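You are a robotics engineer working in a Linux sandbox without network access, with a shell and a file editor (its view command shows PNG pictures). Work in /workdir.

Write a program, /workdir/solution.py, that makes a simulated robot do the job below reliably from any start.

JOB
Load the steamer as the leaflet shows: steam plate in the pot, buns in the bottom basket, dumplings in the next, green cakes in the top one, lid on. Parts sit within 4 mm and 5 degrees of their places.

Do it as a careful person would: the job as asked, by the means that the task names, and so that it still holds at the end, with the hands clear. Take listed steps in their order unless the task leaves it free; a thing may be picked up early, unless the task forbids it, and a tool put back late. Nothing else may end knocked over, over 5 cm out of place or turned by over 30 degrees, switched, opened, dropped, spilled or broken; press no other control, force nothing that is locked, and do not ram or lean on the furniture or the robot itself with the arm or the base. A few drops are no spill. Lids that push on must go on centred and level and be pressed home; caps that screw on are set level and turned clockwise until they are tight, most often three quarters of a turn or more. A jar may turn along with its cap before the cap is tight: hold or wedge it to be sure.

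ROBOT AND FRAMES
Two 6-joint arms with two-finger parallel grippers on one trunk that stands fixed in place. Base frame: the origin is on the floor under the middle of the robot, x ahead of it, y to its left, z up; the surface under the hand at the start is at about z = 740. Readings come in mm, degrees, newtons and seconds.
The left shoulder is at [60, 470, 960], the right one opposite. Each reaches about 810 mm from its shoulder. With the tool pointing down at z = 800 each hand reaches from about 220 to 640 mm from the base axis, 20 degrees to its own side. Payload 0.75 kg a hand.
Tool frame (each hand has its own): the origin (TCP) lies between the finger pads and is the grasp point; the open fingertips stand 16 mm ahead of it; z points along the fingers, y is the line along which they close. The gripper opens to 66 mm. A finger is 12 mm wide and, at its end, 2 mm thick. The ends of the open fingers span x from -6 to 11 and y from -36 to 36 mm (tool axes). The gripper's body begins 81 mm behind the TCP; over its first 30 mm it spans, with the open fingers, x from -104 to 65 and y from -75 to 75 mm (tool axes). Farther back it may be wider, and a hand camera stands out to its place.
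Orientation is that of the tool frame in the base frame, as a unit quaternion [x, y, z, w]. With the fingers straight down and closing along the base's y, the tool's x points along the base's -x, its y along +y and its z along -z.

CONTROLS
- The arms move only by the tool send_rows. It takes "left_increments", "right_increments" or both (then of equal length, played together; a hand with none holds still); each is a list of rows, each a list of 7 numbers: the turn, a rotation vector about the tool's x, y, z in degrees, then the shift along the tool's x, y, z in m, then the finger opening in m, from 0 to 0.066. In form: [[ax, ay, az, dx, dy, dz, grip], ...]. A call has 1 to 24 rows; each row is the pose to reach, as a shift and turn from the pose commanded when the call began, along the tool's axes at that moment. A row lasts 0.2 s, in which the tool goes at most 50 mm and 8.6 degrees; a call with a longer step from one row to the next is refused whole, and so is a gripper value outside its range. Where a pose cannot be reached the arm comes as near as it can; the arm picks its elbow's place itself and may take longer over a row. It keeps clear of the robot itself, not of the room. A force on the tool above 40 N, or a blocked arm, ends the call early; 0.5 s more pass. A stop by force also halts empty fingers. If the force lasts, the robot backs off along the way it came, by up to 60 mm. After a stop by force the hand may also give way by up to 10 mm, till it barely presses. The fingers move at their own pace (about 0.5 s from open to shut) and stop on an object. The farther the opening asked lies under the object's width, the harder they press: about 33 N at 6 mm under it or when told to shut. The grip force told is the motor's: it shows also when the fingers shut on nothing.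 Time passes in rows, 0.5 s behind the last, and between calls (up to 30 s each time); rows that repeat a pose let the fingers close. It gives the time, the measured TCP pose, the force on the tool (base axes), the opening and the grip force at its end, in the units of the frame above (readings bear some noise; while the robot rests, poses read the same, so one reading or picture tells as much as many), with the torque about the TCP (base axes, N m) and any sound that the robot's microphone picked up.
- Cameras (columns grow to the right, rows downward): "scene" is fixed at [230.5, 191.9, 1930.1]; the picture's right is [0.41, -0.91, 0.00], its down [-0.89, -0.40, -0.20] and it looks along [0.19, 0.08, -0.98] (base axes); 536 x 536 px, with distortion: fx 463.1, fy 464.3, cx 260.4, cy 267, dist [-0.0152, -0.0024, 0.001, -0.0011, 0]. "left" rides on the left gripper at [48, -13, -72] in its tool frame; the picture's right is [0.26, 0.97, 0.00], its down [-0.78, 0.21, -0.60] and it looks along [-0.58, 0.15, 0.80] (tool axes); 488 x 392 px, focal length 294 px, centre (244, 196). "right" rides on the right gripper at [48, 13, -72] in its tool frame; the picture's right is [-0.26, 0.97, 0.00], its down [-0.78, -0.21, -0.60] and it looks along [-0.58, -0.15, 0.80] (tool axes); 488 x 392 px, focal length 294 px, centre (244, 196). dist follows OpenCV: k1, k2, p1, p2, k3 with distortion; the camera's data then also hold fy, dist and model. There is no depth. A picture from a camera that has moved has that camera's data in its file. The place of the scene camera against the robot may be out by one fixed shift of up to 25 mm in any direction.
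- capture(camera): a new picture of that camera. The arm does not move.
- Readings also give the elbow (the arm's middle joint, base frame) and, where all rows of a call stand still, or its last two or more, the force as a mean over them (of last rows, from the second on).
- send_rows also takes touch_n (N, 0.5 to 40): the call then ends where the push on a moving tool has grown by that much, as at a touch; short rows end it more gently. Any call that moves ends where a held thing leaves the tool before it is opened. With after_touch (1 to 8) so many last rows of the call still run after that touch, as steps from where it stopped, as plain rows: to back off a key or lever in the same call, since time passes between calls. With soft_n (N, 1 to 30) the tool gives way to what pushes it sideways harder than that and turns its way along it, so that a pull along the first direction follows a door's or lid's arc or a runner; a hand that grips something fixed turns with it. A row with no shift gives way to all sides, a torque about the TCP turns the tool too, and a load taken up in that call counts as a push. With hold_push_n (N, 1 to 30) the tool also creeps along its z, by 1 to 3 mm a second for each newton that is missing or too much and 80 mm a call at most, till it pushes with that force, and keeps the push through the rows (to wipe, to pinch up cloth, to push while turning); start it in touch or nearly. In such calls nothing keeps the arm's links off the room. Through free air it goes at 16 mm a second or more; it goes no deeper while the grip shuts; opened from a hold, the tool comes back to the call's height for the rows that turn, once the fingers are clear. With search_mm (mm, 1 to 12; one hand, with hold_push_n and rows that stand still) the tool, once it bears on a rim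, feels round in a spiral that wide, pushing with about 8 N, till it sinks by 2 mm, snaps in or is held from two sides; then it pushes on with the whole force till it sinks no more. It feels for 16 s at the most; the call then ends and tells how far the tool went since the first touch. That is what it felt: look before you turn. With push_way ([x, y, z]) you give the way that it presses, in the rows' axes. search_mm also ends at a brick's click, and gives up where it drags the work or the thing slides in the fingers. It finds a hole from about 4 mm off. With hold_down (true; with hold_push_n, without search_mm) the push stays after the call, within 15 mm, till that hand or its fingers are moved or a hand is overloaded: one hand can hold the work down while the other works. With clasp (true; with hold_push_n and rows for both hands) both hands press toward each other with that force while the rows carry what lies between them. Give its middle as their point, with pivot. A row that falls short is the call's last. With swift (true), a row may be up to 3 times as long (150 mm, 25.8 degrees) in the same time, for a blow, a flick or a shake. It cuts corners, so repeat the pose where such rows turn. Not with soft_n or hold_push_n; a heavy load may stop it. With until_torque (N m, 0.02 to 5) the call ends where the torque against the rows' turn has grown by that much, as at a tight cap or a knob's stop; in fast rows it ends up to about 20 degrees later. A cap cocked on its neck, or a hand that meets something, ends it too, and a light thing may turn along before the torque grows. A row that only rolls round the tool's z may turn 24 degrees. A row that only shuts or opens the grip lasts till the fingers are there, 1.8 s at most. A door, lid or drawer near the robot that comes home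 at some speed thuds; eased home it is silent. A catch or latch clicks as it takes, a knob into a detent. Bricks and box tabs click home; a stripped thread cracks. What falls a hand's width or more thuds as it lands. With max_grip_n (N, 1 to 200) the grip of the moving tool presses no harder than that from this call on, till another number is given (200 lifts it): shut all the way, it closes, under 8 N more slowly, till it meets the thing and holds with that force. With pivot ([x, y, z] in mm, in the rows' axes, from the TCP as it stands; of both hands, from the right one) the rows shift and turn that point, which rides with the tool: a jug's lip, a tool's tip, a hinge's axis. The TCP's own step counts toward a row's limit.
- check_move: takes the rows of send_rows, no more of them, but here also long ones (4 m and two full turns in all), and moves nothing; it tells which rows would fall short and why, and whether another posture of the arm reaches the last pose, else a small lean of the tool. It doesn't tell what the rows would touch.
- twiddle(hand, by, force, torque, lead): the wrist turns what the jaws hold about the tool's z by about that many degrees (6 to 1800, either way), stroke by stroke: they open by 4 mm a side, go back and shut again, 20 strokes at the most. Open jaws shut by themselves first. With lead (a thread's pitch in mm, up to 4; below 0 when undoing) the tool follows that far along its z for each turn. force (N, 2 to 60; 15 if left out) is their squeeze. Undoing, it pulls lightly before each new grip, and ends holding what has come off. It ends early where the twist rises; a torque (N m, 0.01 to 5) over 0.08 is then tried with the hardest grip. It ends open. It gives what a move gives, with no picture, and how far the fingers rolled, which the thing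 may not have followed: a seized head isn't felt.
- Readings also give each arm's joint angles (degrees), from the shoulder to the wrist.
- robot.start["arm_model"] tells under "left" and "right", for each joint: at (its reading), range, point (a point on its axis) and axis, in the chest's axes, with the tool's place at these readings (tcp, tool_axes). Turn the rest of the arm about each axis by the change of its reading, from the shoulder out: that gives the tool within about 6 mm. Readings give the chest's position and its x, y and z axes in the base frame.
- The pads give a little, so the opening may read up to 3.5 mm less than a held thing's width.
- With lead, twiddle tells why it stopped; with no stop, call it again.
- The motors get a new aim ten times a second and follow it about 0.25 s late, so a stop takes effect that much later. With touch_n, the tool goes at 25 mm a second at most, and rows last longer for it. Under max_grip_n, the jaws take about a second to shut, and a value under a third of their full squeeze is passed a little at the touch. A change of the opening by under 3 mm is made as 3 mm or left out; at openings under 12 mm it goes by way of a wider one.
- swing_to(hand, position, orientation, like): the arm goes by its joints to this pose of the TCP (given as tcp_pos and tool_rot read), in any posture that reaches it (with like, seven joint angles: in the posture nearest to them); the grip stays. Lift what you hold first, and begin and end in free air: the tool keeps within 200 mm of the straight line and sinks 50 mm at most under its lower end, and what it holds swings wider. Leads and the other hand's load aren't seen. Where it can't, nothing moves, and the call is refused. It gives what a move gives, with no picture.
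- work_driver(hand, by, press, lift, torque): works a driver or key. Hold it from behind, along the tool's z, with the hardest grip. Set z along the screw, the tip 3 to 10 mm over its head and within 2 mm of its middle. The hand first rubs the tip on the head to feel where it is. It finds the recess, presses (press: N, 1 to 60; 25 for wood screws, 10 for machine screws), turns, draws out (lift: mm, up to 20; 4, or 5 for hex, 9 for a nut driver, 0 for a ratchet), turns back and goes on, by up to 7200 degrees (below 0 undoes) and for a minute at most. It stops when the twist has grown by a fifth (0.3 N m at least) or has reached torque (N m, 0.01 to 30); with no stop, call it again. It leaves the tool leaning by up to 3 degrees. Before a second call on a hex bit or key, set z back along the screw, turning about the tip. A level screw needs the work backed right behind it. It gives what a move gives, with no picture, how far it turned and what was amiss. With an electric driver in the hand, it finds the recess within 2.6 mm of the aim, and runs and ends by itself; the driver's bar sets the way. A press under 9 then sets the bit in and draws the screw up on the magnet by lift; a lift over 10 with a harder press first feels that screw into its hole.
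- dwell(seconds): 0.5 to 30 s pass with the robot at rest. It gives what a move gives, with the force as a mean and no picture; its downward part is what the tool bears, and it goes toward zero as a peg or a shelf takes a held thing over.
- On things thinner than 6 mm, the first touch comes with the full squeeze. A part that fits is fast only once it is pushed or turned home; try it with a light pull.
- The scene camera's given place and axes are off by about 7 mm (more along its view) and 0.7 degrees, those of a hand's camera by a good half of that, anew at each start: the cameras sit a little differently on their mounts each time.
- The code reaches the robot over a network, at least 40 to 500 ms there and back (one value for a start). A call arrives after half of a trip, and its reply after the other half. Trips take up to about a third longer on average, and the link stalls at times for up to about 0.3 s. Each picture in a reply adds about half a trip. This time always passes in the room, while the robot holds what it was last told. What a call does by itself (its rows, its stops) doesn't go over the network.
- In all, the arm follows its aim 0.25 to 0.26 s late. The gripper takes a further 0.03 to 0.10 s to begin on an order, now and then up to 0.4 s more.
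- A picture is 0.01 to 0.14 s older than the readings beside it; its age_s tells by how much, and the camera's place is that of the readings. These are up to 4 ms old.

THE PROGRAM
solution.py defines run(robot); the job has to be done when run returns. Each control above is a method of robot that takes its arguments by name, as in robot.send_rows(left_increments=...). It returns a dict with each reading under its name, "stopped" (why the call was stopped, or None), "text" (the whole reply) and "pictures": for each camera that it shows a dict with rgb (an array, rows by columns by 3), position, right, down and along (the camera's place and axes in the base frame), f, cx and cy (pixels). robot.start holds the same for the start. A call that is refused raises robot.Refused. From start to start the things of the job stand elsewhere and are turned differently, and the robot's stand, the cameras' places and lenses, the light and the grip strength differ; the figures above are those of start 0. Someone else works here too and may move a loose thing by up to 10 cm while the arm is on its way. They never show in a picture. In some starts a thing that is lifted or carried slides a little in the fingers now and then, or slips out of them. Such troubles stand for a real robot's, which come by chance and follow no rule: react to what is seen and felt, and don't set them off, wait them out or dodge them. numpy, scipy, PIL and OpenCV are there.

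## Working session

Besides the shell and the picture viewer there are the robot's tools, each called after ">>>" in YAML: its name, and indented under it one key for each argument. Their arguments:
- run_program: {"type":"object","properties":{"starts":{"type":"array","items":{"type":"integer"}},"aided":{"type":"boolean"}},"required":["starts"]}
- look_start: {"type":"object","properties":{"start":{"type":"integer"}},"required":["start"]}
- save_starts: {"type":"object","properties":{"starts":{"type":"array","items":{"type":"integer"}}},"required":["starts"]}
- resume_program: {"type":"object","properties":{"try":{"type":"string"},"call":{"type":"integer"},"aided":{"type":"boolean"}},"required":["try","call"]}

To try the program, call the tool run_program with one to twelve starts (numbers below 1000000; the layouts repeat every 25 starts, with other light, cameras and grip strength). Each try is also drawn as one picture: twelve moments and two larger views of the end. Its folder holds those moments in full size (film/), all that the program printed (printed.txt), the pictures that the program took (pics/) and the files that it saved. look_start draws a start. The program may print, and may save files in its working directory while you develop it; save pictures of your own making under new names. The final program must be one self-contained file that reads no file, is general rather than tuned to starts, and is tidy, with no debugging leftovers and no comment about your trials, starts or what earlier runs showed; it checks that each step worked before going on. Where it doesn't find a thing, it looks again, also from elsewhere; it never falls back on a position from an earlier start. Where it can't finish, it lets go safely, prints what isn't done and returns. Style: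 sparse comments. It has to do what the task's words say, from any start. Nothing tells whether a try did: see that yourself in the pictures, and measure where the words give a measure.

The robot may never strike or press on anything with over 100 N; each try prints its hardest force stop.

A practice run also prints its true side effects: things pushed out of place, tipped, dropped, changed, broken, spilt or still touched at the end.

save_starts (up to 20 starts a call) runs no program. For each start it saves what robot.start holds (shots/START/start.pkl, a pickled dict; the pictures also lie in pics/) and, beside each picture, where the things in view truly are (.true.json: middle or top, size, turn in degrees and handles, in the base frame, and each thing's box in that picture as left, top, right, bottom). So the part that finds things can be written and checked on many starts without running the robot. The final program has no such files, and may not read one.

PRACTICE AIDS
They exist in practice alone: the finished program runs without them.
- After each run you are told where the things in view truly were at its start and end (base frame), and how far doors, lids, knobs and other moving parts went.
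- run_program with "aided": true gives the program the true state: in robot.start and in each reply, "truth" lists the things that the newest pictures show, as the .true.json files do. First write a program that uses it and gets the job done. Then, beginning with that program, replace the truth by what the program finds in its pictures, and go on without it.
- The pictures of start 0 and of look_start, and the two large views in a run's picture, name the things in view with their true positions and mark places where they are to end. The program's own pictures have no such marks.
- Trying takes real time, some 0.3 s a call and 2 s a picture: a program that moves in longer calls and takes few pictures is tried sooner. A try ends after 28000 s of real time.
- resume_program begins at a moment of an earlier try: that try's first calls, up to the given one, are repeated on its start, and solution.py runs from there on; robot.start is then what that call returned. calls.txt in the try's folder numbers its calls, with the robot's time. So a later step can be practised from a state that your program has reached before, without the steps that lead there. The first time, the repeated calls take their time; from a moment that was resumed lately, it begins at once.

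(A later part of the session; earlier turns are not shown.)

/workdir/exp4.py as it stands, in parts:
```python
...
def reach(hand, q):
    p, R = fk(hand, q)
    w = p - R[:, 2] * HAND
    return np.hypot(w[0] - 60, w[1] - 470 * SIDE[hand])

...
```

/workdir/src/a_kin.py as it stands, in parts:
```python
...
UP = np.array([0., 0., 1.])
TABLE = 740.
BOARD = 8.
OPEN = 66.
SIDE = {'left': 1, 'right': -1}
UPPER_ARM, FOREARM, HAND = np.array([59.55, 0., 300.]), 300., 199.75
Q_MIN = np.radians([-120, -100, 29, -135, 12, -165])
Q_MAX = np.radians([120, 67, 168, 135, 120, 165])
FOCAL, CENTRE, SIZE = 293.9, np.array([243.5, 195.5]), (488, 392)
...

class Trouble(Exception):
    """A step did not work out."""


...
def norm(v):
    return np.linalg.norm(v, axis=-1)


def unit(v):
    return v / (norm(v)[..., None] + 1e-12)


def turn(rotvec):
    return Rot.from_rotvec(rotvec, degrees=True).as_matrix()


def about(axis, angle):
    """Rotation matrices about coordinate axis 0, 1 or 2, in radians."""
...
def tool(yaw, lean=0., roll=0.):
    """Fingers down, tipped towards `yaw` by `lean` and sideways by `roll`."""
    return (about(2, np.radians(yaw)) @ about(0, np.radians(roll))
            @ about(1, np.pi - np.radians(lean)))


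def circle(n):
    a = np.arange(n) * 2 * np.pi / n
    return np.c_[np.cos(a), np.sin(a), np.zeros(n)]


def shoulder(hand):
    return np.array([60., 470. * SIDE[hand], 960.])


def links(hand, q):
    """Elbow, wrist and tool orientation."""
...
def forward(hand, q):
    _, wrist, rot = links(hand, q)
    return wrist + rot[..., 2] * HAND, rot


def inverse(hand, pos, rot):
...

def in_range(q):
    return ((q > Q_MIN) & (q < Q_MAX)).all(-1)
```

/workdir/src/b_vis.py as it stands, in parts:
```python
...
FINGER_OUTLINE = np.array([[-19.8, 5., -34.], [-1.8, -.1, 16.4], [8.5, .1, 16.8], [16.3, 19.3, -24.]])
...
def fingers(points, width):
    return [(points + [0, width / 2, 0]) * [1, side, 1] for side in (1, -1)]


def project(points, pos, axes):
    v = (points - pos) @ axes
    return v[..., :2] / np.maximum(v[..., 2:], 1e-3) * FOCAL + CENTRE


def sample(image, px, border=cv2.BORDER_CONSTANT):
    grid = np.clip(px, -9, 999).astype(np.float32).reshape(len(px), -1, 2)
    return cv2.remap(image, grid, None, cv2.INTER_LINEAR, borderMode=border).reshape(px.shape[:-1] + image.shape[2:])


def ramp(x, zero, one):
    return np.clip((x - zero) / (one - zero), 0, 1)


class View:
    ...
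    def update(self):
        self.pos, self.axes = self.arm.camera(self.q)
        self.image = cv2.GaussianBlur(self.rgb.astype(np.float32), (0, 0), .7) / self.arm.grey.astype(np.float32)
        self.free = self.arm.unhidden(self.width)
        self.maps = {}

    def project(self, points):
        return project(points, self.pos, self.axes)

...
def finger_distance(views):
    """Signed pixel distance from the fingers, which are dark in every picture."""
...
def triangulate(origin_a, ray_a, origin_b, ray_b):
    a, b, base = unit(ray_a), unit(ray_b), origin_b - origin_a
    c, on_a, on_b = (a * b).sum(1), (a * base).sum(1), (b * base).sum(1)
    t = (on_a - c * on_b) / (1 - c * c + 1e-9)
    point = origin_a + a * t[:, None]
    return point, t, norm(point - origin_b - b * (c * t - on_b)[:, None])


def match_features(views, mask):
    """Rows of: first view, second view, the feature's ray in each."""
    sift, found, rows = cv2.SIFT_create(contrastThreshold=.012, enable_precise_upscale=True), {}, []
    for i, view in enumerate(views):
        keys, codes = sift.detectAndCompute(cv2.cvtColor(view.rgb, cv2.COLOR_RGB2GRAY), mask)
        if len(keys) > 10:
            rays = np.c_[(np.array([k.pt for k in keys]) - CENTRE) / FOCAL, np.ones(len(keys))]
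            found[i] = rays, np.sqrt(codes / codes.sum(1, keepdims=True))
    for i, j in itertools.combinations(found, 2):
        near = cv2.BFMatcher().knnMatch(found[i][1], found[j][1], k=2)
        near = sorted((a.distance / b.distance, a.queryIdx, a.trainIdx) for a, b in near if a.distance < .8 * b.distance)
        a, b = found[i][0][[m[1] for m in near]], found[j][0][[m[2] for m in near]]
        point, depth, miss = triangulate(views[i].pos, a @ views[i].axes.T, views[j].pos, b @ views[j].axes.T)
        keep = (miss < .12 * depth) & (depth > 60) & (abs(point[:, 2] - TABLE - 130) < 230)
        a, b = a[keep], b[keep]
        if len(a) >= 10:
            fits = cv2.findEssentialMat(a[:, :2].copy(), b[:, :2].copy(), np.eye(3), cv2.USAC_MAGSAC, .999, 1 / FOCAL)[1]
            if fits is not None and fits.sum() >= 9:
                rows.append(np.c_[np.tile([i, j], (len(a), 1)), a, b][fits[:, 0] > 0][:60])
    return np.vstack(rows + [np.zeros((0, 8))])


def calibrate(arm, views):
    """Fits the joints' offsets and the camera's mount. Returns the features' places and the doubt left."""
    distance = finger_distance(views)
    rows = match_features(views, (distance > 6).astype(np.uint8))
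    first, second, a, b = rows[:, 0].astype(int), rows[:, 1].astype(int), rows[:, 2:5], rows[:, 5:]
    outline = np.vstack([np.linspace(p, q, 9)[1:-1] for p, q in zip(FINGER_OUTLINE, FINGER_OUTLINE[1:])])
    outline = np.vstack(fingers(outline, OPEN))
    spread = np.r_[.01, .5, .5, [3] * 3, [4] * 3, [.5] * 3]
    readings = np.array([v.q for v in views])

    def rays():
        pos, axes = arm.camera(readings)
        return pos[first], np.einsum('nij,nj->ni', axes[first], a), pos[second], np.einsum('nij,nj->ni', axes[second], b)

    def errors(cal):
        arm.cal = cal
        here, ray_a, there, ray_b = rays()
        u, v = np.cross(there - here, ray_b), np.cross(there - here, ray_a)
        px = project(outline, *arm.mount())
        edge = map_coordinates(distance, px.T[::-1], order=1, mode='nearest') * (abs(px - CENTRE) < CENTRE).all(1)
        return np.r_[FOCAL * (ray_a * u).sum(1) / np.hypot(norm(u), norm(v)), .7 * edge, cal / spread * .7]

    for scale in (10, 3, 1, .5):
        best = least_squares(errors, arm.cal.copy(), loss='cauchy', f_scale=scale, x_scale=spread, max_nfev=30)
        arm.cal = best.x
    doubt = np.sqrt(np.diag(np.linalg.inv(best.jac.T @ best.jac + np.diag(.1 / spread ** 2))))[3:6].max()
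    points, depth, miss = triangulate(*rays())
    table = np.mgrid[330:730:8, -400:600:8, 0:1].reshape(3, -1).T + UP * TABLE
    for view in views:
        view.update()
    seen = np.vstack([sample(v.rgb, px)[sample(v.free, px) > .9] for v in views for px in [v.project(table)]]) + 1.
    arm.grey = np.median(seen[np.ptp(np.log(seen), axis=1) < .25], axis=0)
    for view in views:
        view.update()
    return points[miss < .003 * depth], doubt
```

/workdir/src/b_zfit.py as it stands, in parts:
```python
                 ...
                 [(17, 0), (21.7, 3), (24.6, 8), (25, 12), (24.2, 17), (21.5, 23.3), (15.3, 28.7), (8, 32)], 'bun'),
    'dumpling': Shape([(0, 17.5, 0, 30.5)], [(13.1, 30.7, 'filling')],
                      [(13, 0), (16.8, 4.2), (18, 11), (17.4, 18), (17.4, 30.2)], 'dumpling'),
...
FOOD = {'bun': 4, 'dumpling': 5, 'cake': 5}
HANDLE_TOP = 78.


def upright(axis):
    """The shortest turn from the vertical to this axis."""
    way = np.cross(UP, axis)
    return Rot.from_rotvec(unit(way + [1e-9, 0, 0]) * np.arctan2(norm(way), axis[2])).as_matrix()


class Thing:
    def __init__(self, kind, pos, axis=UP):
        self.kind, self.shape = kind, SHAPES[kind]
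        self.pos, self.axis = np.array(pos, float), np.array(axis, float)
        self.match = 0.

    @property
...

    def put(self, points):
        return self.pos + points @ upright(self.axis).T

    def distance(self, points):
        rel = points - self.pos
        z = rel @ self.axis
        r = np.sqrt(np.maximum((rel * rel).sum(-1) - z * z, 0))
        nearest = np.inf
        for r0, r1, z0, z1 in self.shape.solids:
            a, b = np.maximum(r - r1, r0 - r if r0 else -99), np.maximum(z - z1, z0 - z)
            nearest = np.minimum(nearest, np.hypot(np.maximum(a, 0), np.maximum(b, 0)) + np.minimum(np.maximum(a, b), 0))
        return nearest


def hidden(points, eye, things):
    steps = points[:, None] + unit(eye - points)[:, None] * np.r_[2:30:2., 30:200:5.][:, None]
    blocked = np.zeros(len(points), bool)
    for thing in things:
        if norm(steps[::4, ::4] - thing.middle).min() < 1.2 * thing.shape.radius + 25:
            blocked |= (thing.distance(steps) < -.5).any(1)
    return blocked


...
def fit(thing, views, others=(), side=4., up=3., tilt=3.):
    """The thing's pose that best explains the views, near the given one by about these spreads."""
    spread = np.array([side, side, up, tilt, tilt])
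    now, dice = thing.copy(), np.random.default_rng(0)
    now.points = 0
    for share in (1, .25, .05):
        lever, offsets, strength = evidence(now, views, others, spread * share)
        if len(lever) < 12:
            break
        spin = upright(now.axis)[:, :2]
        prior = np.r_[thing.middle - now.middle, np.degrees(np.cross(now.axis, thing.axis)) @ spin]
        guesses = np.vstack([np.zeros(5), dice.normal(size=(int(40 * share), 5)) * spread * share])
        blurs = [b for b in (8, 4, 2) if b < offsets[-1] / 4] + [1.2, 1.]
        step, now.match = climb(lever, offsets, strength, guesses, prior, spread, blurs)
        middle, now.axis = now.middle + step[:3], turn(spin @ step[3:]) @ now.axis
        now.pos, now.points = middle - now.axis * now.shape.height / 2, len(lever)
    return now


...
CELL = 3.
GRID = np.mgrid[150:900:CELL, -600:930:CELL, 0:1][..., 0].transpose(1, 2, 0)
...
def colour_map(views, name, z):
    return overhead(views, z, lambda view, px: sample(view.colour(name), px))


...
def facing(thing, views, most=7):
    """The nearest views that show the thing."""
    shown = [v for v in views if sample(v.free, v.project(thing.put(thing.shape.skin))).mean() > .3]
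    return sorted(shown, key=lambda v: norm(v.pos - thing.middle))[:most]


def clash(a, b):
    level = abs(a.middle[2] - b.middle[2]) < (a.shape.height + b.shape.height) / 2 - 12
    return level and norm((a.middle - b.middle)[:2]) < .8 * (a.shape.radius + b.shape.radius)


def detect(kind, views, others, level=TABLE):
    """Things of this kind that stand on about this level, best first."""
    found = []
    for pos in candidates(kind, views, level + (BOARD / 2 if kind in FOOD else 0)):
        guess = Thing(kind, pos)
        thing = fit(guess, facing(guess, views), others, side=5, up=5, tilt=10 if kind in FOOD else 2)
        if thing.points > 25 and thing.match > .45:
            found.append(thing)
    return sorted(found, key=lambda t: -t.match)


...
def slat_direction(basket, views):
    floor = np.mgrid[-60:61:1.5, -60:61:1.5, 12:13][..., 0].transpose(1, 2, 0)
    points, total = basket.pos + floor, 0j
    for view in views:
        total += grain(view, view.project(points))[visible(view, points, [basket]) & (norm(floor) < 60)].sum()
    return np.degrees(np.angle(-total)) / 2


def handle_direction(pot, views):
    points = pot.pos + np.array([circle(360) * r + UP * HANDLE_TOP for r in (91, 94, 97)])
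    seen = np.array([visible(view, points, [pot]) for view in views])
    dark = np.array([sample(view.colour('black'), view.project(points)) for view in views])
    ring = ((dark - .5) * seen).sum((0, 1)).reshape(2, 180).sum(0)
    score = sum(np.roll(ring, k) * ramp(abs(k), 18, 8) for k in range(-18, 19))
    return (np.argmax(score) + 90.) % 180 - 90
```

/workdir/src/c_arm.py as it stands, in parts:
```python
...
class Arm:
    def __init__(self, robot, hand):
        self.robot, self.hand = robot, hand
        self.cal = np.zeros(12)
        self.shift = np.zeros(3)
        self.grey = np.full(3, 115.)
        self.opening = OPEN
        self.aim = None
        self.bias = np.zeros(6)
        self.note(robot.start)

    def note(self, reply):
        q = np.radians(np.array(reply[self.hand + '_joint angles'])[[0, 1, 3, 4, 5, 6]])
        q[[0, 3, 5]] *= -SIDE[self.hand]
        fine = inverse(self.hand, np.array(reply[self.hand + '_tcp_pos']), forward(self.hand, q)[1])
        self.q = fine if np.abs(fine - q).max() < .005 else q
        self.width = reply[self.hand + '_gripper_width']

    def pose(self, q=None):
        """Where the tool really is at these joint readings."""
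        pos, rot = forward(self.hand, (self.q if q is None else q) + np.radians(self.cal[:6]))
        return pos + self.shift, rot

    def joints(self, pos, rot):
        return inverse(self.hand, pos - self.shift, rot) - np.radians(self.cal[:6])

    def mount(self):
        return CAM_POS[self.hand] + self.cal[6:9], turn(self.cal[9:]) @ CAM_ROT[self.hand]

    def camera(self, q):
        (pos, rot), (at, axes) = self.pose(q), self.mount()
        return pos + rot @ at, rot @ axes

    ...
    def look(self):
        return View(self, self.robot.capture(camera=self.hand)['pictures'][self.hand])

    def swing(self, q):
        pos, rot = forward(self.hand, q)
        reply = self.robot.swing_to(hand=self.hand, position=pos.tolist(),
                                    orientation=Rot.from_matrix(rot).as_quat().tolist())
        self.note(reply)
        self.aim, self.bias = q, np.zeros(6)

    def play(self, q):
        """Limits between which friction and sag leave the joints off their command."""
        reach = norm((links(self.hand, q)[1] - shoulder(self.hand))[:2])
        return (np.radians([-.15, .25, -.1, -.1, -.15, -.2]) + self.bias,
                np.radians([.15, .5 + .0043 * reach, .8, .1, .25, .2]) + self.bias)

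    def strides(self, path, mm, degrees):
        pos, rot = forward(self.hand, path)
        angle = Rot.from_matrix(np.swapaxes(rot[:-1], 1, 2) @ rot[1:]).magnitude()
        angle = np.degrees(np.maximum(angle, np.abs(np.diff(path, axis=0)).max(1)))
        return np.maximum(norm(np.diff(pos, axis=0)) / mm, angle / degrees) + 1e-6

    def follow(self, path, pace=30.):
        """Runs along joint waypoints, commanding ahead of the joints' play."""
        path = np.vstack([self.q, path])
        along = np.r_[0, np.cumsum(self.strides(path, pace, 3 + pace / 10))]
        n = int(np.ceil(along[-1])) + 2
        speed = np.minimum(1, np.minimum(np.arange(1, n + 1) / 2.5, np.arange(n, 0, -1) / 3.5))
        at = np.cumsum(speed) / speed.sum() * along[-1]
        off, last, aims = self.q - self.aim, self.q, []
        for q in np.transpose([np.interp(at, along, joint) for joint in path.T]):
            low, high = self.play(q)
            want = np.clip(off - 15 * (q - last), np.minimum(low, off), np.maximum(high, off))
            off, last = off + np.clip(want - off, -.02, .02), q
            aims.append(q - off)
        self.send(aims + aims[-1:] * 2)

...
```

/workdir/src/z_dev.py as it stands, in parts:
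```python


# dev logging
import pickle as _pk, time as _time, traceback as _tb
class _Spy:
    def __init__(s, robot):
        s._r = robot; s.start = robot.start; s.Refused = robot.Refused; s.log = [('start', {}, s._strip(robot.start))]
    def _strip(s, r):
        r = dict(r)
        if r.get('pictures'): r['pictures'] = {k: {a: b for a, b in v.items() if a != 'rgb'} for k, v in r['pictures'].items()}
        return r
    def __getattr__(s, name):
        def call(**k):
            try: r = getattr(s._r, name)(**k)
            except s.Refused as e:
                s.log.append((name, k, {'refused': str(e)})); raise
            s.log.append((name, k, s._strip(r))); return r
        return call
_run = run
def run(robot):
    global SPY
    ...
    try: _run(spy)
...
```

View /workdir/tmp/a.png

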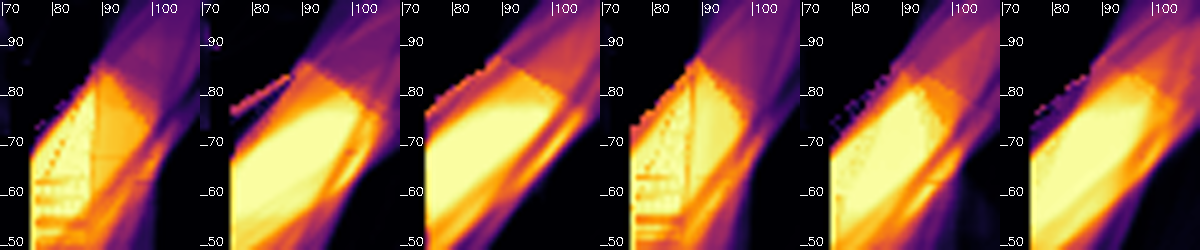

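```bash
cd /workdir; python3 - <<'EOF'
s=open('src/b_zfit.py').read()
s=s.replace("HANDLE_TOP = 78.\n","").replace("UP * HANDLE_TOP","UP * 71")
a=s.index("    def distance(self, points):"); b=s.index("def hidden(")
s=s[:a]+'''    def distances(self, points):
        """Signed distances to each of its solids, along a new first axis."""
        rel = points - self.pos
        z = rel @ self.axis
        r = np.sqrt(np.maximum((rel * rel).sum(-1) - z * z, 0))
        return np.array([box(np.maximum(r - r1, r0 - r if r0 else -99), np.maximum(z - z1, z0 - z))
                         for r0, r1, z0, z1 in self.shape.solids])


def box(a, b):
    return np.hypot(np.maximum(a, 0), np.maximum(b, 0)) + np.minimum(np.maximum(a, b), 0)


'''+s[b:]
s=s.replace("(thing.distance(steps) < -.5).any(1)","(thing.distances(steps) < -.5).any((0, 2))")
s=s.replace("""        self.match = 0.
""","""        self.yaw, self.match, self.points = None, 0., 0
""").replace("    now.points = 0\n","")
s=s.replace("""    def put(self""","""    def become(self, other):
        self.pos, self.axis = other.pos, other.axis

    def put(self""")
s=s.replace("""        if thing.points > 25 and thing.match > .45:
            found.append(thing)
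    return sorted(found, key=lambda t: -t.match)
""","""        if thing.points > 30 and thing.match > .55:
            found.append(thing)
    kept = []
    for thing in sorted(found, key=lambda t: -t.match * t.points ** .15):
        if not any(clash(thing, other) for other in kept + list(others)):
            kept.append(thing)
    return kept
""")
open('src/b_zfit.py','w').write(s)

s=open('src/b_vis.py').read()
s=s.replace("""        a, b = found[i][0][[m[1]""","""        near = sorted({m[2]: m for m in near[::-1]}.values())
        a, b = found[i][0][[m[1]""")
s=s.replace("def match_features(views, mask):","def match_features(views, mask, slack):").replace("miss < .12 * depth","miss < slack * depth")
a=s.index("def calibrate(")
s=s[:a]+'''def calibrate(arm, views):
    """Fits the joints' offsets and the camera's mount.

    Returns the places of the features seen and the doubt left in the wrist's angles.
    """
    distance = finger_distance(views)
    outline = np.vstack([np.linspace(p, q, 9)[1:-1] for p, q in zip(FINGER_OUTLINE, FINGER_OUTLINE[1:])])
    outline = np.vstack(fingers(outline, OPEN))
    spread = np.r_[.01, .5, .5, [3] * 3, [4] * 3, [.5] * 3]
    readings = np.array([v.q for v in views])

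    def rays(rows):
        pos, axes = arm.camera(readings)
        i, j = rows[:, :2].T.astype(int)
        return pos[i], np.einsum('nij,nj->ni', axes[i], rows[:, 2:5]), pos[j], np.einsum('nij,nj->ni', axes[j], rows[:, 5:])

    def errors(cal, rows):
        arm.cal = cal
        here, a, there, b = rays(rows)
        u, v = np.cross(there - here, b), np.cross(there - here, a)
        px = project(outline, *arm.mount())
        edge = map_coordinates(distance, px.T[::-1], order=1, mode='nearest') * (abs(px - CENTRE) < CENTRE).all(1)
        return np.r_[FOCAL * (a * u).sum(1) / np.hypot(norm(u), norm(v)), .7 * edge, .7 * cal / spread]

    arm.cal = np.zeros(12)
    for slack, scales in ((.17, (20, 8, 3, 1)), (.04, (3, 1, .5))):
        for view in views:
            view.update()
        rows = match_features(views, (distance > 6).astype(np.uint8), slack)
        for scale in scales:
            best = least_squares(errors, arm.cal, args=(rows,), loss='cauchy', f_scale=scale, x_scale=spread, max_nfev=30)
            arm.cal = best.x
    doubt = np.sqrt(np.diag(np.linalg.inv(best.jac.T @ best.jac + np.diag(.1 / spread ** 2))))[3:6].max()
    points, depth, miss = triangulate(*rays(rows))
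    true = miss < .005 * depth
    return points[true], doubt if true.sum() > .6 * len(rows) + 30 else np.inf


def table_grey(views):
    table = np.mgrid[330:730:8, -400:600:8, 0:1].reshape(3, -1).T + UP * TABLE
    seen = np.vstack([sample(v.rgb, px)[sample(v.free, px) > .9] for v in views for px in [v.project(table)]]) + 1.
    return np.median(seen[np.ptp(np.log(seen), axis=1) < .25], axis=0)
'''
open('src/b_vis.py','w').write(s)

s=open('src/c_arm.py').read()
a=s.index("    def follow(")
s=s[:a]+'''    def follow(self, path, pace=30., opening=None):
        """Runs along joint waypoints, commanding ahead of the joints' play."""
        self.opening = self.opening if opening is None else opening
        path = np.vstack([self.q, path])
        along = np.r_[0, np.cumsum(self.strides(path, pace, 3 + pace / 10))]
        n = int(np.ceil(along[-1])) + 2
        speed = np.minimum(1, np.minimum(np.arange(1, n + 1) / 2.5, np.arange(n, 0, -1) / 3.5))
        at = np.cumsum(speed) / speed.sum() * along[-1]
        off, last, aims = self.q - self.aim, self.q, []
        for q in np.transpose([np.interp(at, along, joint) for joint in path.T]):
            low, high = self.play(q)
            want = np.clip(off - 15 * (q - last), np.minimum(low, off), np.maximum(high, off))
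            off, last = off + np.clip(want - off, -.02, .02), q
            aims.append(q - off)
        self.send(aims + aims[-1:] * 2)
        dbg('   follow', self.hand, n, self.pose()[0] - self.pose(last)[0], np.degrees(self.q - last), self.width)

    def line(self, pos, rot=None, pace=12., opening=None):
        """Moves the tool straight to this pose."""
        here, now = self.pose()
        share = np.linspace(0, 1, 9)[1:, None]
        swing = Rot.from_matrix((now if rot is None else rot) @ now.T).as_rotvec(degrees=True)
        path = self.joints(here + share * (pos - here), turn(share * swing) @ now)
        if not in_range(path[-1], np.radians(5)):
            raise Trouble('a pose is out of reach')
        self.follow(path, pace, opening)

    def settle(self, pos, rot, within=1.):
        for _ in range(3):
            self.line(pos, rot)
            if norm(self.pose()[0] - pos) < within:
                break

    def set_fingers(self, opening, **options):
        self.opening = opening
        for _ in range(4):
            before = self.width
            self.send([self.aim] * 3, **options)
            if abs(self.width - before) < .5 or abs(self.width - opening) < 1:
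                break

    def send(self, aims, **options):
        aims = np.vstack([self.aim, aims])
        parts = np.ceil(self.strides(aims, 46., 8.)).astype(int)
        aims = np.vstack([np.linspace(a, b, n + 1)[1:] for a, b, n in zip(aims, aims[1:], parts)])
        for batch in np.array_split(aims, int(np.ceil(len(aims) / 24))):
            (start, axes), (pos, rot) = forward(self.hand, self.aim), forward(self.hand, batch)
            rows = np.c_[Rot.from_matrix(axes.T @ rot).as_rotvec(degrees=True),
                         (pos - start) @ axes / 1000, np.full(len(batch), self.opening / 1000)]
            reply = self.robot.send_rows(**{self.hand + '_increments': rows.tolist()}, **options)
            self.note(reply)
            self.aim = batch[-1]
            if reply['stopped']:
                self.aim, self.in_step = self.q - np.mean(self.play(self.q), axis=0), False
                raise Trouble('the %s arm was stopped: %s' % (self.hand, reply['stopped']))
'''
s=s.replace("self.aim, self.bias = q, np.zeros(6)","self.aim, self.in_step = q, True").replace("""        self.aim = None
        self.bias = np.zeros(6)
        self.note(robot.start)
""","""        self.load = None
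        self.bias = np.zeros(6)
        self.note(robot.start)
        self.aim, self.in_step = self.q, False
""")
open('src/c_arm.py','w').write(s)
s=open('src/a_kin.py').read()
s=s.replace("""def in_range(q):
    return ((q > Q_MIN) & (q < Q_MAX)).all(-1)""","""def in_range(q, slack=0.):
    return ((q > Q_MIN - slack) & (q < Q_MAX + slack)).all(-1)""")
s=s.replace('''class Trouble(''','''_NOTES = []  # dbg
def dbg(*a):  # dbg
    _NOTES.append('%d ' % len(globals().get('SPY').log if 'SPY' in globals() else []) + ' '.join(np.array2string(np.asarray(x), precision=1, suppress_small=True, max_line_width=300) if isinstance(x, np.ndarray) else '%.2f' % x if isinstance(x, float) else str(x) for x in a))  # dbg
class Trouble(''')
open('src/a_kin.py','w').write(s)
EOF
cat > src/d_room.py <<'EOF'


# ---------------------------------------------------------------- the room and what fits in it

def finger_points():
    back = np.r_[0:53:6.5, 60, 70, 82]
    middle, half = 3 - .05 * back, np.minimum(6 + .33 * back, 31)
    inner, outer = .1 * back, np.minimum(2 + .42 * back, 27)
    return np.vstack([np.c_[middle + k * half, y, 16.5 - back]
                      for k, y in ((-1, inner), (1, inner), (-1, outer), (0, outer), (1, outer))])


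FINGER_POINTS = finger_points()
HAND_BALLS = np.array([(x, y, -91, 15) for x in (-16, 8) for y in range(-63, 64, 21)]
                      + [(47, -13, -84, 13), (47, 13, -84, 13), (52, 0, -98, 14), (30, 0, -98, 16)]
                      + [(x, 0, -116, 25) for x in (-91, -65, -40)] + [(0, 0, z, 33) for z in (-125, -160, -200)], float)
PLATFORM = 165., 840.


def body(arm, q, width, load=None):
    """Centres and radii of balls that cover the hand, its load and the forearm."""
    elbow, wrist, rot = links(arm.hand, q + np.radians(arm.cal[:6]))
    points = np.vstack(fingers(FINGER_POINTS, width) + ([] if load is None else [load.put(load.shape.skin)]))
    balls = np.vstack([np.c_[points, np.zeros(len(points))], HAND_BALLS])
    hand = wrist[:, None] + (balls[:, :3] + UP * HAND) @ np.swapaxes(rot, 1, 2)
    fore = wrist[:, None] + (elbow - wrist)[:, None] * np.linspace(.15, 1, 6)[:, None]
    return np.concatenate([hand, fore], 1) + arm.shift, np.r_[balls[:, 3], [42] * 6]


class Room:
    def __init__(self):
        self.things = []
        self.board = self.leaflet = self.extent = None

    def but(self, *things):
        return [t for t in self.things if t not in things]

    def off_board(self, points):
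        if self.board is None:
            return np.full(points.shape[:-1], 999.)
        centre, axes, half = self.board
        return box(*np.moveaxis(abs((points[..., :2] - centre) @ axes) - half, -1, 0))

    def level(self, points):
        return TABLE + BOARD * (self.off_board(points) < 0)

    def gaps(self, points, radii, things):
        """For each set of balls, its distance to each obstacle."""
        x, y, z = np.moveaxis(points, -1, 0)
        gaps = [z - self.level(points) + 4, box(x - PLATFORM[0], z - PLATFORM[1])]
        if self.leaflet is not None:
            normal, offset, middle = self.leaflet
            gaps.append(box(points @ normal - offset, np.maximum(abs(y - middle) - 250, z - TABLE - 300)) - 8)
        gaps = list((np.array(gaps) - radii).min(2))
        for thing in things:
            close = norm(points - thing.middle) - radii < np.hypot(thing.shape.radius, thing.shape.height / 2) + 45
            if close.any():
                near = np.full((len(thing.shape.solids),) + close.shape, 45.)
                near[:, close] = thing.distances(points[close]) - np.broadcast_to(radii, close.shape)[close]
                gaps.extend(near.min(2))
                if thing.kind == 'pot':
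                    gaps.append((box(norm((points - thing.pos)[..., :2]) - 102, abs(z - thing.pos[2] - 70) - 5) - radii).min(1) + 2)
        return np.array(gaps)

    def rate(self, arm, pos, rot, ways, width, things, margin=0., load=None):
        """Cost of tool poses, each with the straight ways into it: infinite where out of reach."""
        shape, ways = pos.shape[:-1], [np.broadcast_to(w, pos.shape).reshape(-1, 3) for w in ways]
        pos, rot = pos.reshape(-1, 3), rot.reshape(-1, 3, 3)
        q = np.array([arm.joints(pos + way, rot) for way in [0] + ways])
        ok, cost = in_range(q).all(0), np.full(len(pos), np.inf)
        if ok.any():
            q = q[:, ok]
            swept = [q[0]] + [q[0] + (end - q[0]) * k for end in q[1:] for k in (.4, 1)]
            gaps = self.gaps(*body(arm, np.vstack(swept), width, load), things)
            gaps = gaps.reshape(len(gaps), len(swept), -1).min(1) - margin
            d = np.degrees(q)
            cost[ok] = (10 * np.exp(-np.maximum(gaps, -30) / 3).sum(0)
                        + (1.5 * ramp(d[..., 2], 45, 29) + 3 * ramp(d[..., 4], 35, 12)
                           + (d[..., 3] / 80) ** 2 + (d[..., 5] / 130) ** 2).max(0))
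        return cost.reshape(shape)

    def route(self, arm, goal, things):
        """Joint waypoints to the goal that keep the hand and its load clear."""
        def stations(q):
            pos, rot = arm.pose(q)
            inward = unit((shoulder(arm.hand) - pos) * [1, 1, 0])
            near = arm.joints(np.array([pos + UP * up + inward * back for up in (0, 40, 80, 130, 190, 260)
                                        for back in (0, 50, 110, 180)]), rot)[1:]
            return np.vstack([q, near[in_range(near)]])

        def length(a, b):
            return np.hypot(norm(arm.pose(a)[0] - arm.pose(b)[0]), 80 * norm(a - b))

        def clearance(path):
            return self.gaps(*body(arm, path, max(arm.width, arm.opening), arm.load), things).min(0)

        def shortfall(a, b):
            path = np.linspace(a, b, int(length(a, b) / 15) + 2)
            wanted = np.minimum(ends[0] + .25 * length(path, arm.q), ends[1] + .25 * length(path, goal))
            return (np.minimum(wanted - 3, 24) - clearance(path)).max() if len(path) > 2 else 0.

        ends = clearance(np.array([arm.q, goal]))
        outs, ins = stations(arm.q), stations(goal)
        lack_out, lack_in = [shortfall(arm.q, q) for q in outs], [shortfall(q, goal) for q in ins]
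        total = length(outs, arm.q)[:, None] + length(outs[:, None], ins) + length(ins, goal)
        total += 60 * np.maximum(np.maximum.outer(lack_out, lack_in), 0)
        best = np.inf, None
        for i, j in zip(*np.unravel_index(np.argsort(total, axis=None), total.shape)):
            if total[i, j] >= best[0]:
                break
            lack = max(shortfall(outs[i], ins[j]), 0)
            if total[i, j] + 60 * lack < best[0]:
                best = total[i, j] + 60 * lack, (i, j, max(lack, lack_out[i], lack_in[j]))
        i, j, lack = best[1]
        dbg('   route', i, j, float(lack), ends)
        if lack > 15:
            raise Trouble('no clear way for the %s arm' % arm.hand)
        return np.vstack([np.linspace(a, b, 9)[1:] for a, b in ((arm.q, outs[i]), (outs[i], ins[j]), (ins[j], goal))])


def find_board(views):
    like, count = colour_map(views, 'blue', TABLE + BOARD)
    blue = cv2.morphologyEx(((like > .5) & (count > .5)).astype(np.uint8), cv2.MORPH_OPEN, np.ones((5, 5)))
    if blue.sum() < 1000:
        return None
    centre, size, angle = cv2.minAreaRect(GRID[blue > 0][:, :2].astype(np.float32))
    return np.array(centre), about(2, np.radians(angle))[:2, :2], np.array(size) / 2 + CELL / 2


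def find_leaflet(points, pot):
    rel = points - pot.pos
    points = points[(rel[:, 2] > 40) & (rel[:, 0] > 110) & (rel[:, 0] < 420) & (abs(rel[:, 1]) < 320)]
    if len(points) < 12:
        return None
    middle = np.median(points, axis=0)
    rel = points - middle
    a, b, c = least_squares(lambda v: np.r_[rel[:, 0] - rel[:, 1:] @ v[:2] - v[2], 20 * v[:2]], [0, .5, 0],
                            loss='cauchy', f_scale=4).x
    normal = unit(np.array([-1, a, b]))
    return normal, normal @ (middle + [c, 0, 0]), np.mean(np.percentile(points[:, 1], [5, 95]))


# ---------------------------------------------------------------- grasps

PINCH = np.array([3., 0., 9.])
# Radius and height of the spot that is pinched, its width, the force.
GRIPS = {'plate': (0, 13.5, 17, 25), 'lid': (0, 35, 25, 30), 'basket': (76.5, 29, 12, 40),
         'bun': (0, 13, 49, 4), 'dumpling': (0, 16, 35, 4), 'cake': (0, 12, 38, 4)}
YAWS = np.arange(0, 360, 10.)
APPROACH, LIFT = 45., 50.


def grasps(kind):
    """Tool poses in the frame of the upright thing, and a cost for each."""
    radius, height = GRIPS[kind][:2]
    if kind == 'basket':
        lean, side = np.array(list(itertools.product(np.arange(-18, 19, 6.), (1, -1)))).T
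    else:
        lean, side = np.arange(-12, 55, 6.), np.zeros(12)
    rot = tool(0, lean)
    return np.outer(side, [0, radius, 0]) + UP * height - rot @ PINCH, rot, (lean / (8 if radius else 28)) ** 2


def around(thing, pos, rot, yaws):
    """Tool poses for each of these grasps, turned about the thing's axis by each yaw."""
    spin = upright(thing.axis) @ about(2, np.radians(yaws))
    return thing.pos + np.einsum('yij,gj->gyi', spin, pos), spin @ rot[:, None]


def heading(rot):
    return np.degrees(np.arctan2(-rot[..., 0, 1], rot[..., 1, 1]))


def between(a, b):
    return np.degrees(Rot.from_matrix(np.swapaxes(a, -1, -2) @ b).magnitude())
EOF
cat > src/e_job.py <<'EOF'


# ---------------------------------------------------------------- the job

# Tool poses that sweep each arm's side of the table: x, y, z, yaw, lean, roll.
SURVEY = {
    'left': [(330, 700, 1010, 0, -12, 0), (400, 680, 1000, -30, -8, -15), (330, 600, 1020, -20, 10, 12),
             (430, 560, 1000, -55, 0, -20), (300, 480, 1020, 15, -15, -15), (380, 450, 1030, -25, 22, 10),
             (230, 400, 1020, -25, -18, 10), (420, 360, 1010, 0, 20, -18), (400, 280, 1000, 30, 0, -22),
             (330, 260, 1000, -20, 0, 22), (450, 220, 1010, -70, 0, 18), (300, 230, 1000, -60, -10, -15),
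             (230, 130, 1000, -15, -20, 12), (370, 90, 1000, 15, 20, 0), (340, 40, 990, 45, 0, -20),
             (290, 50, 980, -50, -5, 20)],
    'right': [(250, -480, 1010, 20, -15, -10), (400, -480, 1010, 35, 0, -20), (520, -430, 1000, 45, 10, 15),
              (360, -450, 1000, 70, 0, 18), (480, -340, 1010, 50, 22, -10), (520, -260, 1000, 95, -5, -15),
              (400, -280, 1010, 10, 0, 20), (240, -280, 1010, 20, -18, -12), (330, -220, 1000, 60, 0, 20),
              (480, -160, 1010, 25, 25, -10), (400, -140, 1000, 60, 10, -22), (230, -100, 1000, 15, -20, -12),
              (370, -70, 1000, -5, 15, 12), (350, -50, 1010, 40, 22, -15), (300, -20, 1000, 15, 5, 22),
              (330, -100, 990, 80, -5, 10)]}
COUNT = {'pot': 1, 'lid': 1, 'basket': 3, 'plate': 1, **FOOD}
# Where the leaflet puts things: height on the part below, and the foods' radius and first angle from the far handle.
SEAT = {('plate', 'pot'): 74., ('basket', 'pot'): 90., ('basket', 'basket'): 45., ('lid', 'basket'): 45.}
FLOOR = 12.
RINGS = {'bun': (41., 45.), 'dumpling': (44., 36.), 'cake': (44., 36.)}
BEARABLE = 45.


class Place:
    """Where a thing is to stand: on a part of the steamer, or freely on the table."""

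    def __init__(self, kind, offset, base=None, yaw=None):
        self.kind, self.offset, self.base, self.yaw = kind, np.array(offset, float), base, yaw

    def thing(self):
        return Thing(self.kind, self.offset + (self.base.pos if self.base else 0))


class Job:
    def __init__(self, robot):
        self.robot, self.room = robot, Room()
        self.left, self.right = self.arms = Arm(robot, 'left'), Arm(robot, 'right')
        self.active, self.stack = None, []
        self.dice = np.random.default_rng(1)

    # ------------------------------------------------------------ moving about

    def rest(self, arm):
        return arm.joints(np.array([290., 560. * SIDE[arm.hand], 1060.]), tool(0))

    def travel(self, arm, q, opening=None):
        if self.active not in (None, arm):
            self.travel(self.active, self.rest(self.active))
        self.active = arm
        if not arm.in_step:
            arm.swing(arm.q)
        arm.opening = arm.opening if opening is None else opening
        arm.follow(self.room.route(arm, q, self.room.things))

    def vantage(self, arm, thing, back, like=None, apart=()):
        """Joints that show the thing, with the tool turned about as given and away from other lines of sight."""
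        yaw, lean, far = np.mgrid[0:360:15., -15:61:15., 1:3.1:.5].reshape(3, -1)
        rot, radius = tool(yaw, lean), thing.shape.radius
        aim = np.outer(far, [5 - .5 * radius, 0, back + radius])
        pos = thing.middle - np.einsum('nij,nj->ni', rot, aim)
        cost = self.room.rate(arm, pos, rot, [], OPEN, self.room.things, margin=10)
        cost += 5 * (far - 1) + (lean / 40) ** 2 + between(rot, arm.pose()[1] if like is None else like) / 40
        eye = pos + rot @ arm.mount()[0]
        for other in apart:
            cost += 6 * ramp(unit(eye - thing.middle) @ unit(other - thing.middle), np.cos(.5), 1)
        order, skin = np.argsort(cost)[:25], thing.put(thing.shape.skin[::3] * [.9, .9, 1] + UP * 2)
        best = min(order, key=lambda i: cost[i] + 12 * hidden(skin, eye[i], self.room.but(thing)).mean())
        if cost[best] > 100:
            raise Trouble('the %s cannot be looked at' % thing.kind)
        return arm.joints(pos[best], rot[best])

    def view(self, arm, thing, back=70., like=None, apart=()):
        self.travel(arm, self.vantage(arm, thing, back, like, apart), OPEN)
        return arm.look()

    # ------------------------------------------------------------ mapping

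    def sweep(self, arm, jitter=0.):
        views = []
        for station in SURVEY[arm.hand]:
            station = station + self.dice.uniform(-1, 1, 6) * jitter * [25, 25, 10, 10, 5, 5]
            q = arm.joints(station[:3], tool(*station[3:]))
            if in_range(q) and self.room.gaps(*body(arm, q[None], OPEN), self.room.things).min() > 25:
                self.travel(arm, q, OPEN)
                views.append(arm.look())
        return views

    def spot_all(self, views):
        found = []
        for kind, count in COUNT.items():
            found += detect(kind, views, found)[:count]
        return found

    def align(self, arm, found, known):
        """Levels the arm's frame on the table and lays it over what the other arm has seen."""
        flat = [t for t in found if t.tilt < 6 and abs(self.room.off_board(t.pos)) > 15]
        pairs = [(t.pos, k.pos) for t in found for k in known if t.kind == k.kind and norm(t.pos - k.pos) < 35]
        pairs, feet = np.reshape(pairs, (-1, 2, 3)), np.reshape([t.pos for t in flat], (-1, 3))

        def moved(points, v):
            rel = points - shoulder(arm.hand)
            tipped = rel + np.radians(v[1]) * np.cross(unit(np.cross(UP, rel)), rel)
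            return shoulder(arm.hand) + tipped @ turn(UP * v[0]).T + v[2:]

        def errors(v):
            return np.r_[moved(feet, v)[:, 2] - self.room.level(feet),
                         (moved(pairs[:, 0], v) - pairs[:, 1])[:, :2].ravel() / 2, v / [1, .4, 8, 8, 6]]

        v = least_squares(errors, np.zeros(5), loss='soft_l1').x
        arm.cal[:2] += v[:2]
        arm.shift = arm.shift + v[2:]
        dbg('align', arm.hand, v, len(pairs), errors(v)[:len(feet)])

    def survey(self):
        for arm in self.arms[::-1]:
            arm.swing(self.rest(arm))
        views, features = {}, []
        for arm in self.arms:
            views[arm] = []
            for jitter in (0., 1., 1.):
                views[arm] += self.sweep(arm, jitter)
                points, doubt = calibrate(arm, views[arm])
                dbg('calibrated', arm.hand, len(points), float(doubt), arm.cal)
                if doubt < .45:
                    break
            else:
                raise Trouble('the %s camera could not be calibrated' % arm.hand)
            features.append(points)
            arm.grey = table_grey(views[arm])
            for view in views[arm]:
                view.update()
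            self.room.board = find_board(views[arm])
            self.align(arm, self.spot_all(views[arm]), self.room.things)
            for view in views[arm]:
                view.update()
            self.merge(arm, self.spot_all(views[arm]), views[arm])
        self.room.board = find_board(views[self.left] + views[self.right])
        pots = self.loose('pot')
        if not pots:
            raise Trouble('the pot was not found')
        self.stack = pots[:1]
        self.room.leaflet = find_leaflet(np.vstack(features), pots[0])
        self.room.extent = cv2.convexHull(np.float32([t.pos[:2] for t in self.room.things]))
        dbg('board', self.room.board, 'leaflet', self.room.leaflet)
        for t in self.room.things: dbg('thing', t.kind, t.middle, float(t.tilt), float(t.match), t.points, t.yaw)

    def merge(self, arm, found, views):
        for thing in found:
            twins = [t for t in self.room.things if clash(t, thing)]
            if not twins:
                self.room.things.append(thing)
                if thing.kind == 'basket':
                    thing.yaw = slat_direction(thing, facing(thing, views))
            elif twins[0].kind == thing.kind in ('plate', *FOOD) and thing.pos[1] * SIDE[arm.hand] > 0:
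                twins[0].become(thing)

    def loose(self, kind):
        return [t for t in self.room.things if t.kind == kind and t not in self.stack]

    def refit(self, thing, views, **spreads):
        """Updates the thing from the views. False if it is not there, None if they do not show its place."""
        seen = fit(thing, views, self.room.but(thing), **spreads)
        dbg('  refit', thing.kind, seen.middle, seen.middle - thing.middle, 'tilt', float(seen.tilt), 'match', float(seen.match), seen.points)
        if seen.points < 20:
            return None
        if seen.match > .42:
            thing.become(seen)
        return seen.match > .42

    def search(self, arm, thing):
        """Looks for a thing that is no longer where it was."""
        dbg('search', thing.kind, thing.pos)
        self.room.things = self.room.but(thing)
        views, top = [], self.stack[-1]
        centre = Thing('lid', np.r_[thing.pos[:2], max(self.room.level(thing.pos), min(thing.pos[2], TABLE + 20))])
        levels = [TABLE] + [t.pos[2] + FLOOR - BOARD / 2 for t in self.stack if t.kind == 'basket'][-1:]
        for attempt in range(6):
            if attempt < 4:
                views.append(self.view(arm, centre, 110., apart=[v.pos for v in views]))
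            else:
                views = self.sweep(self.arms[attempt % 2], 1.)
            found = [t for level in levels for t in detect(thing.kind, views, self.room.things, level)]
            if found:
                thing.become(min(found, key=lambda t: norm(t.pos - thing.pos)))
                self.room.things.append(thing)
                dbg('found', thing.pos)
                return
        raise Trouble('a %s was lost' % thing.kind)

    # ------------------------------------------------------------ planning

    def pick_costs(self, arm, thing, things, roomy=(18, 8)):
        pos, rot = around(thing, *grasps(thing.kind)[:2], YAWS)
        ways, width = [-rot[..., 2] * APPROACH, UP * LIFT], GRIPS[thing.kind][2]
        return np.array([self.room.rate(arm, pos, rot, ways, min(width + k, OPEN), things + [thing]) for k in roomy])

    def put_costs(self, arm, goal, things, pos, rot, yaws):
        return self.room.rate(arm, *around(goal, pos, rot, yaws), [UP * LIFT], GRIPS[goal.kind][2] + 7, things)

    def plan(self, arm, thing, place):
        """Cost, tool pose and opening of the best grasp that also serves at the place."""
        others, (pos, rot, cost) = self.room.but(thing), grasps(thing.kind)
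        pick = self.pick_costs(arm, thing, others) + cost[:, None]
        twist = 0. if None in (place.yaw, thing.yaw) else place.yaw - thing.yaw
        put = self.put_costs(arm, place.thing(), others, pos, rot, YAWS + twist)
        any_way = put.min(1, keepdims=True)
        if place.yaw is not None:
            any_way = np.minimum(any_way + 20, np.minimum(put, np.roll(put, len(YAWS) // 2, 1)))
        total = pick + any_way
        k, g, y = np.unravel_index(np.argmin(total), total.shape)
        pos, rot = around(thing, pos[g:g + 1], rot[g:g + 1], YAWS[y:y + 1])
        dbg('  plan', arm.hand, thing.kind, 'grasp', int(g), 'yaw', float(YAWS[y]), 'cost', float(pick[k, g, y]), float(total[k, g, y]))
        return total[k, g, y], pos[0, 0], rot[0, 0], min(GRIPS[thing.kind][2] + (18, 8)[k], OPEN)

    def free_spots(self, thing, things):
        """Level places with room for the thing, the roomiest first."""
        radius = thing.shape.radius
        spots = GRID[::5, ::5].reshape(-1, 3)
        edge = self.room.off_board(spots)
        on_table = np.array([cv2.pointPolygonTest(self.room.extent, tuple(s[:2]), True) > 0 for s in spots])
        spots = spots[(edge < -28) | (on_table & (edge > radius + 8))]
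        spots[:, 2] = self.room.level(spots)
        room = np.min([norm((spots - t.pos)[:, :2]) - t.shape.radius - 14 * (t.kind == 'pot') for t in things], axis=0) - radius
        return spots[room > 8], room[room > 8]

    def best_relay(self, thing, place, things):
        """Cost, arm and spot for bringing the thing to where the left arm can take it on."""
        pos, rot, cost = grasps(thing.kind)
        final = self.put_costs(self.left, place.thing(), things, pos, rot, YAWS).min(1) + cost
        picks = [self.pick_costs(arm, thing, things).min((0, 2)) + cost for arm in self.arms]
        spots, room = self.free_spots(thing, things)
        far = np.array([norm((spots - shoulder(arm.hand))[:, :2]) for arm in self.arms])
        rough = (np.maximum(far - 560, 0) ** 2).sum(0) / 2500 + 8 * np.exp(-room / 12)
        best, tried = (np.inf, None, None), []
        for i in np.argsort(rough):
            if len(tried) < 14 and all(norm(spots[i] - s) > 25 for s in tried):
                tried.append(spots[i])
                there = Thing(thing.kind, spots[i])
                onward = (self.pick_costs(self.left, there, things, (18,)).min((0, 2)) + final).min() + 8 * np.exp(-room[i] / 12)
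                for arm, pick in zip(self.arms, picks):
                    if onward + pick.min() < best[0]:
                        total = onward + (pick + self.put_costs(arm, there, things, pos, rot, YAWS).min(1)).min()
                        best = min(best, (total, arm, spots[i]), key=lambda b: b[0])
        dbg('  relay', thing.kind, float(best[0]), best[1] and best[1].hand, best[2])
        return best

    # ------------------------------------------------------------ handling

    def take(self, arm, thing, place):
        cost, pos, rot, opening = self.plan(arm, thing, place)
        eye = pos - rot[..., 2] * APPROACH + rot @ arm.mount()[0]
        views = [self.view(arm, thing, like=rot, apart=[eye])]
        tilt = {'dumpling': 10., 'cake': 10.}.get(thing.kind, 2.)
        for attempt in range(5):
            before = thing.middle
            if not self.refit(thing, views[-1:], side=7., up=2., tilt=tilt):
                self.search(arm, thing)
                raise Trouble('the %s had been moved' % thing.kind)
            if attempt and norm(thing.middle - before) < 6:
                self.refit(thing, views[-2:], side=3., up=3., tilt=tilt)
                here = arm.pose()[0] + rot[..., 2] * APPROACH
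                pos = pos + thing.middle - before
                if norm(pos - here) < 8:
                    break
            if thing.kind == 'basket':
                thing.yaw = slat_direction(thing, views[-1:])
            for other in self.room.but(thing, *self.stack):
                if norm(other.pos - thing.pos) < 110 + thing.shape.radius:
                    self.refit(other, views[-1:], side=4., up=1.5, tilt=2.)
            cost, pos, rot, opening = self.plan(arm, thing, place)
            if cost > 4 * BEARABLE:
                raise Trouble('the %s cannot be grasped there' % thing.kind)
            self.travel(arm, arm.joints(pos - rot[..., 2] * APPROACH, rot), OPEN)
            views.append(arm.look())
        else:
            raise Trouble('the %s does not keep still' % thing.kind)
        arm.line(pos - rot[..., 2] * (APPROACH - 8), rot, opening=opening)
        arm.line(pos, rot)
        pos, rot = arm.pose()
        width, force = GRIPS[thing.kind][2:]
        arm.set_fingers(0., max_grip_n=force)
        dbg('grasped', thing.kind, arm.width, arm.pose()[0] - pos)
        if not width - 8 < arm.width < width + 6:
            raise Trouble('the grasp missed the %s' % thing.kind)
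        self.room.things.remove(thing)
        arm.load = Thing(thing.kind, (thing.pos - pos) @ rot, thing.axis @ rot)
        arm.load.pos[1] += (GRIPS[thing.kind][0] * np.sign(arm.load.middle[1]) - arm.load.middle[1])
        arm.load.yaw = None if thing.yaw is None else thing.yaw - heading(rot)
        arm.line(pos + UP * LIFT, rot)

    def carried(self, arm):
        pos, rot = arm.pose()
        return Thing(arm.load.kind, pos + rot @ arm.load.pos, rot @ arm.load.axis)

    def check_load(self, arm, view, side=2.5, tilt=6.):
        guess = self.carried(arm)
        seen = fit(guess, [view], side=side, up=side, tilt=1. if guess.kind == 'bun' else tilt)
        pos, rot = arm.pose()
        dbg('  load', (seen.middle - guess.middle) @ rot, 'axis', 57.3 * (seen.axis - guess.axis) @ rot, 'match', float(seen.match), seen.points, arm.width)
        if seen.points > 15 and seen.match > .35:
            arm.load.become(Thing(seen.kind, (seen.pos - pos) @ rot, seen.axis @ rot))
        elif arm.width < GRIPS[seen.kind][2] - 8:
            raise Trouble('the %s has slipped out' % seen.kind)

    def put_pose(self, arm, place, keep=False):
        """The tool pose that stands the load on its place: the best one, or the one turned as now."""
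        (pos, rot), held = arm.pose(), self.carried(arm)
        pos, rot = (pos - held.pos) @ upright(held.axis), upright(held.axis).T @ rot
        yaws, extra = (np.zeros(1), 0) if keep else (np.arange(-180, 180, 5.), 0)
        if None not in (place.yaw, arm.load.yaw):
            twist = (place.yaw - arm.load.yaw - heading(rot) + 90) % 180 - 90
            yaws, extra = (yaws + twist * (abs(twist) < 15), 0) if keep else (yaws + twist, 20 * (yaws % 180 != 0))
        cost = self.put_costs(arm, place.thing(), self.room.things, pos[None], rot[None], yaws)[0] + extra
        if not keep and cost.min() > 4 * BEARABLE:
            raise Trouble('the %s cannot be put down as it is held' % held.kind)
        pos, rot = around(place.thing(), pos[None], rot[None], yaws[[np.argmin(cost)]])
        dbg('  put', float(cost.min()), pos[0, 0], float(heading(rot[0, 0])))
        return pos[0, 0], rot[0, 0]

    def put(self, arm, thing, place):
        if thing.kind not in FOOD:
            self.check_load(arm, arm.look())
        pos, rot = self.put_pose(arm, place)
        self.travel(arm, arm.joints(pos + UP * LIFT, rot))
        view = arm.look()
        self.check_load(arm, view)
        if place.base:
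            seen = fit(place.base, [view], self.room.but(place.base) + [self.carried(arm)], side=2., up=.7, tilt=.3)
            dbg('  base', seen.pos - place.base.pos, float(seen.match), seen.points)
            if seen.points > 40 and seen.match > .5:
                place.base.pos = seen.pos
        pos, rot = self.put_pose(arm, place, keep=True)
        if thing.kind not in FOOD:
            arm.settle(pos + UP * 16, rot)
            self.check_load(arm, arm.look(), 1.5, 3.)
            pos, rot = self.put_pose(arm, place, keep=True)
        arm.line(pos - UP * (0. if thing.kind in FOOD else 2.), rot, pace=8.)
        thing.become(place.thing())
        thing.yaw = None if arm.load.yaw is None else arm.load.yaw + heading(arm.pose()[1])
        self.room.things.append(thing)
        arm.load = None
        arm.set_fingers(min(GRIPS[thing.kind][2] + (7 if thing.kind in FOOD else 14), OPEN))
        arm.line(pos + UP * LIFT, rot)

    def transfer(self, arm, thing, place):
        dbg('TRANSFER', arm.hand, thing.kind, thing.pos, place.thing().pos)
        try:
            self.take(arm, thing, place)
            self.put(arm, thing, place)
        except Trouble:
            self.let_go(arm, thing)
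            raise

    def let_go(self, arm, thing):
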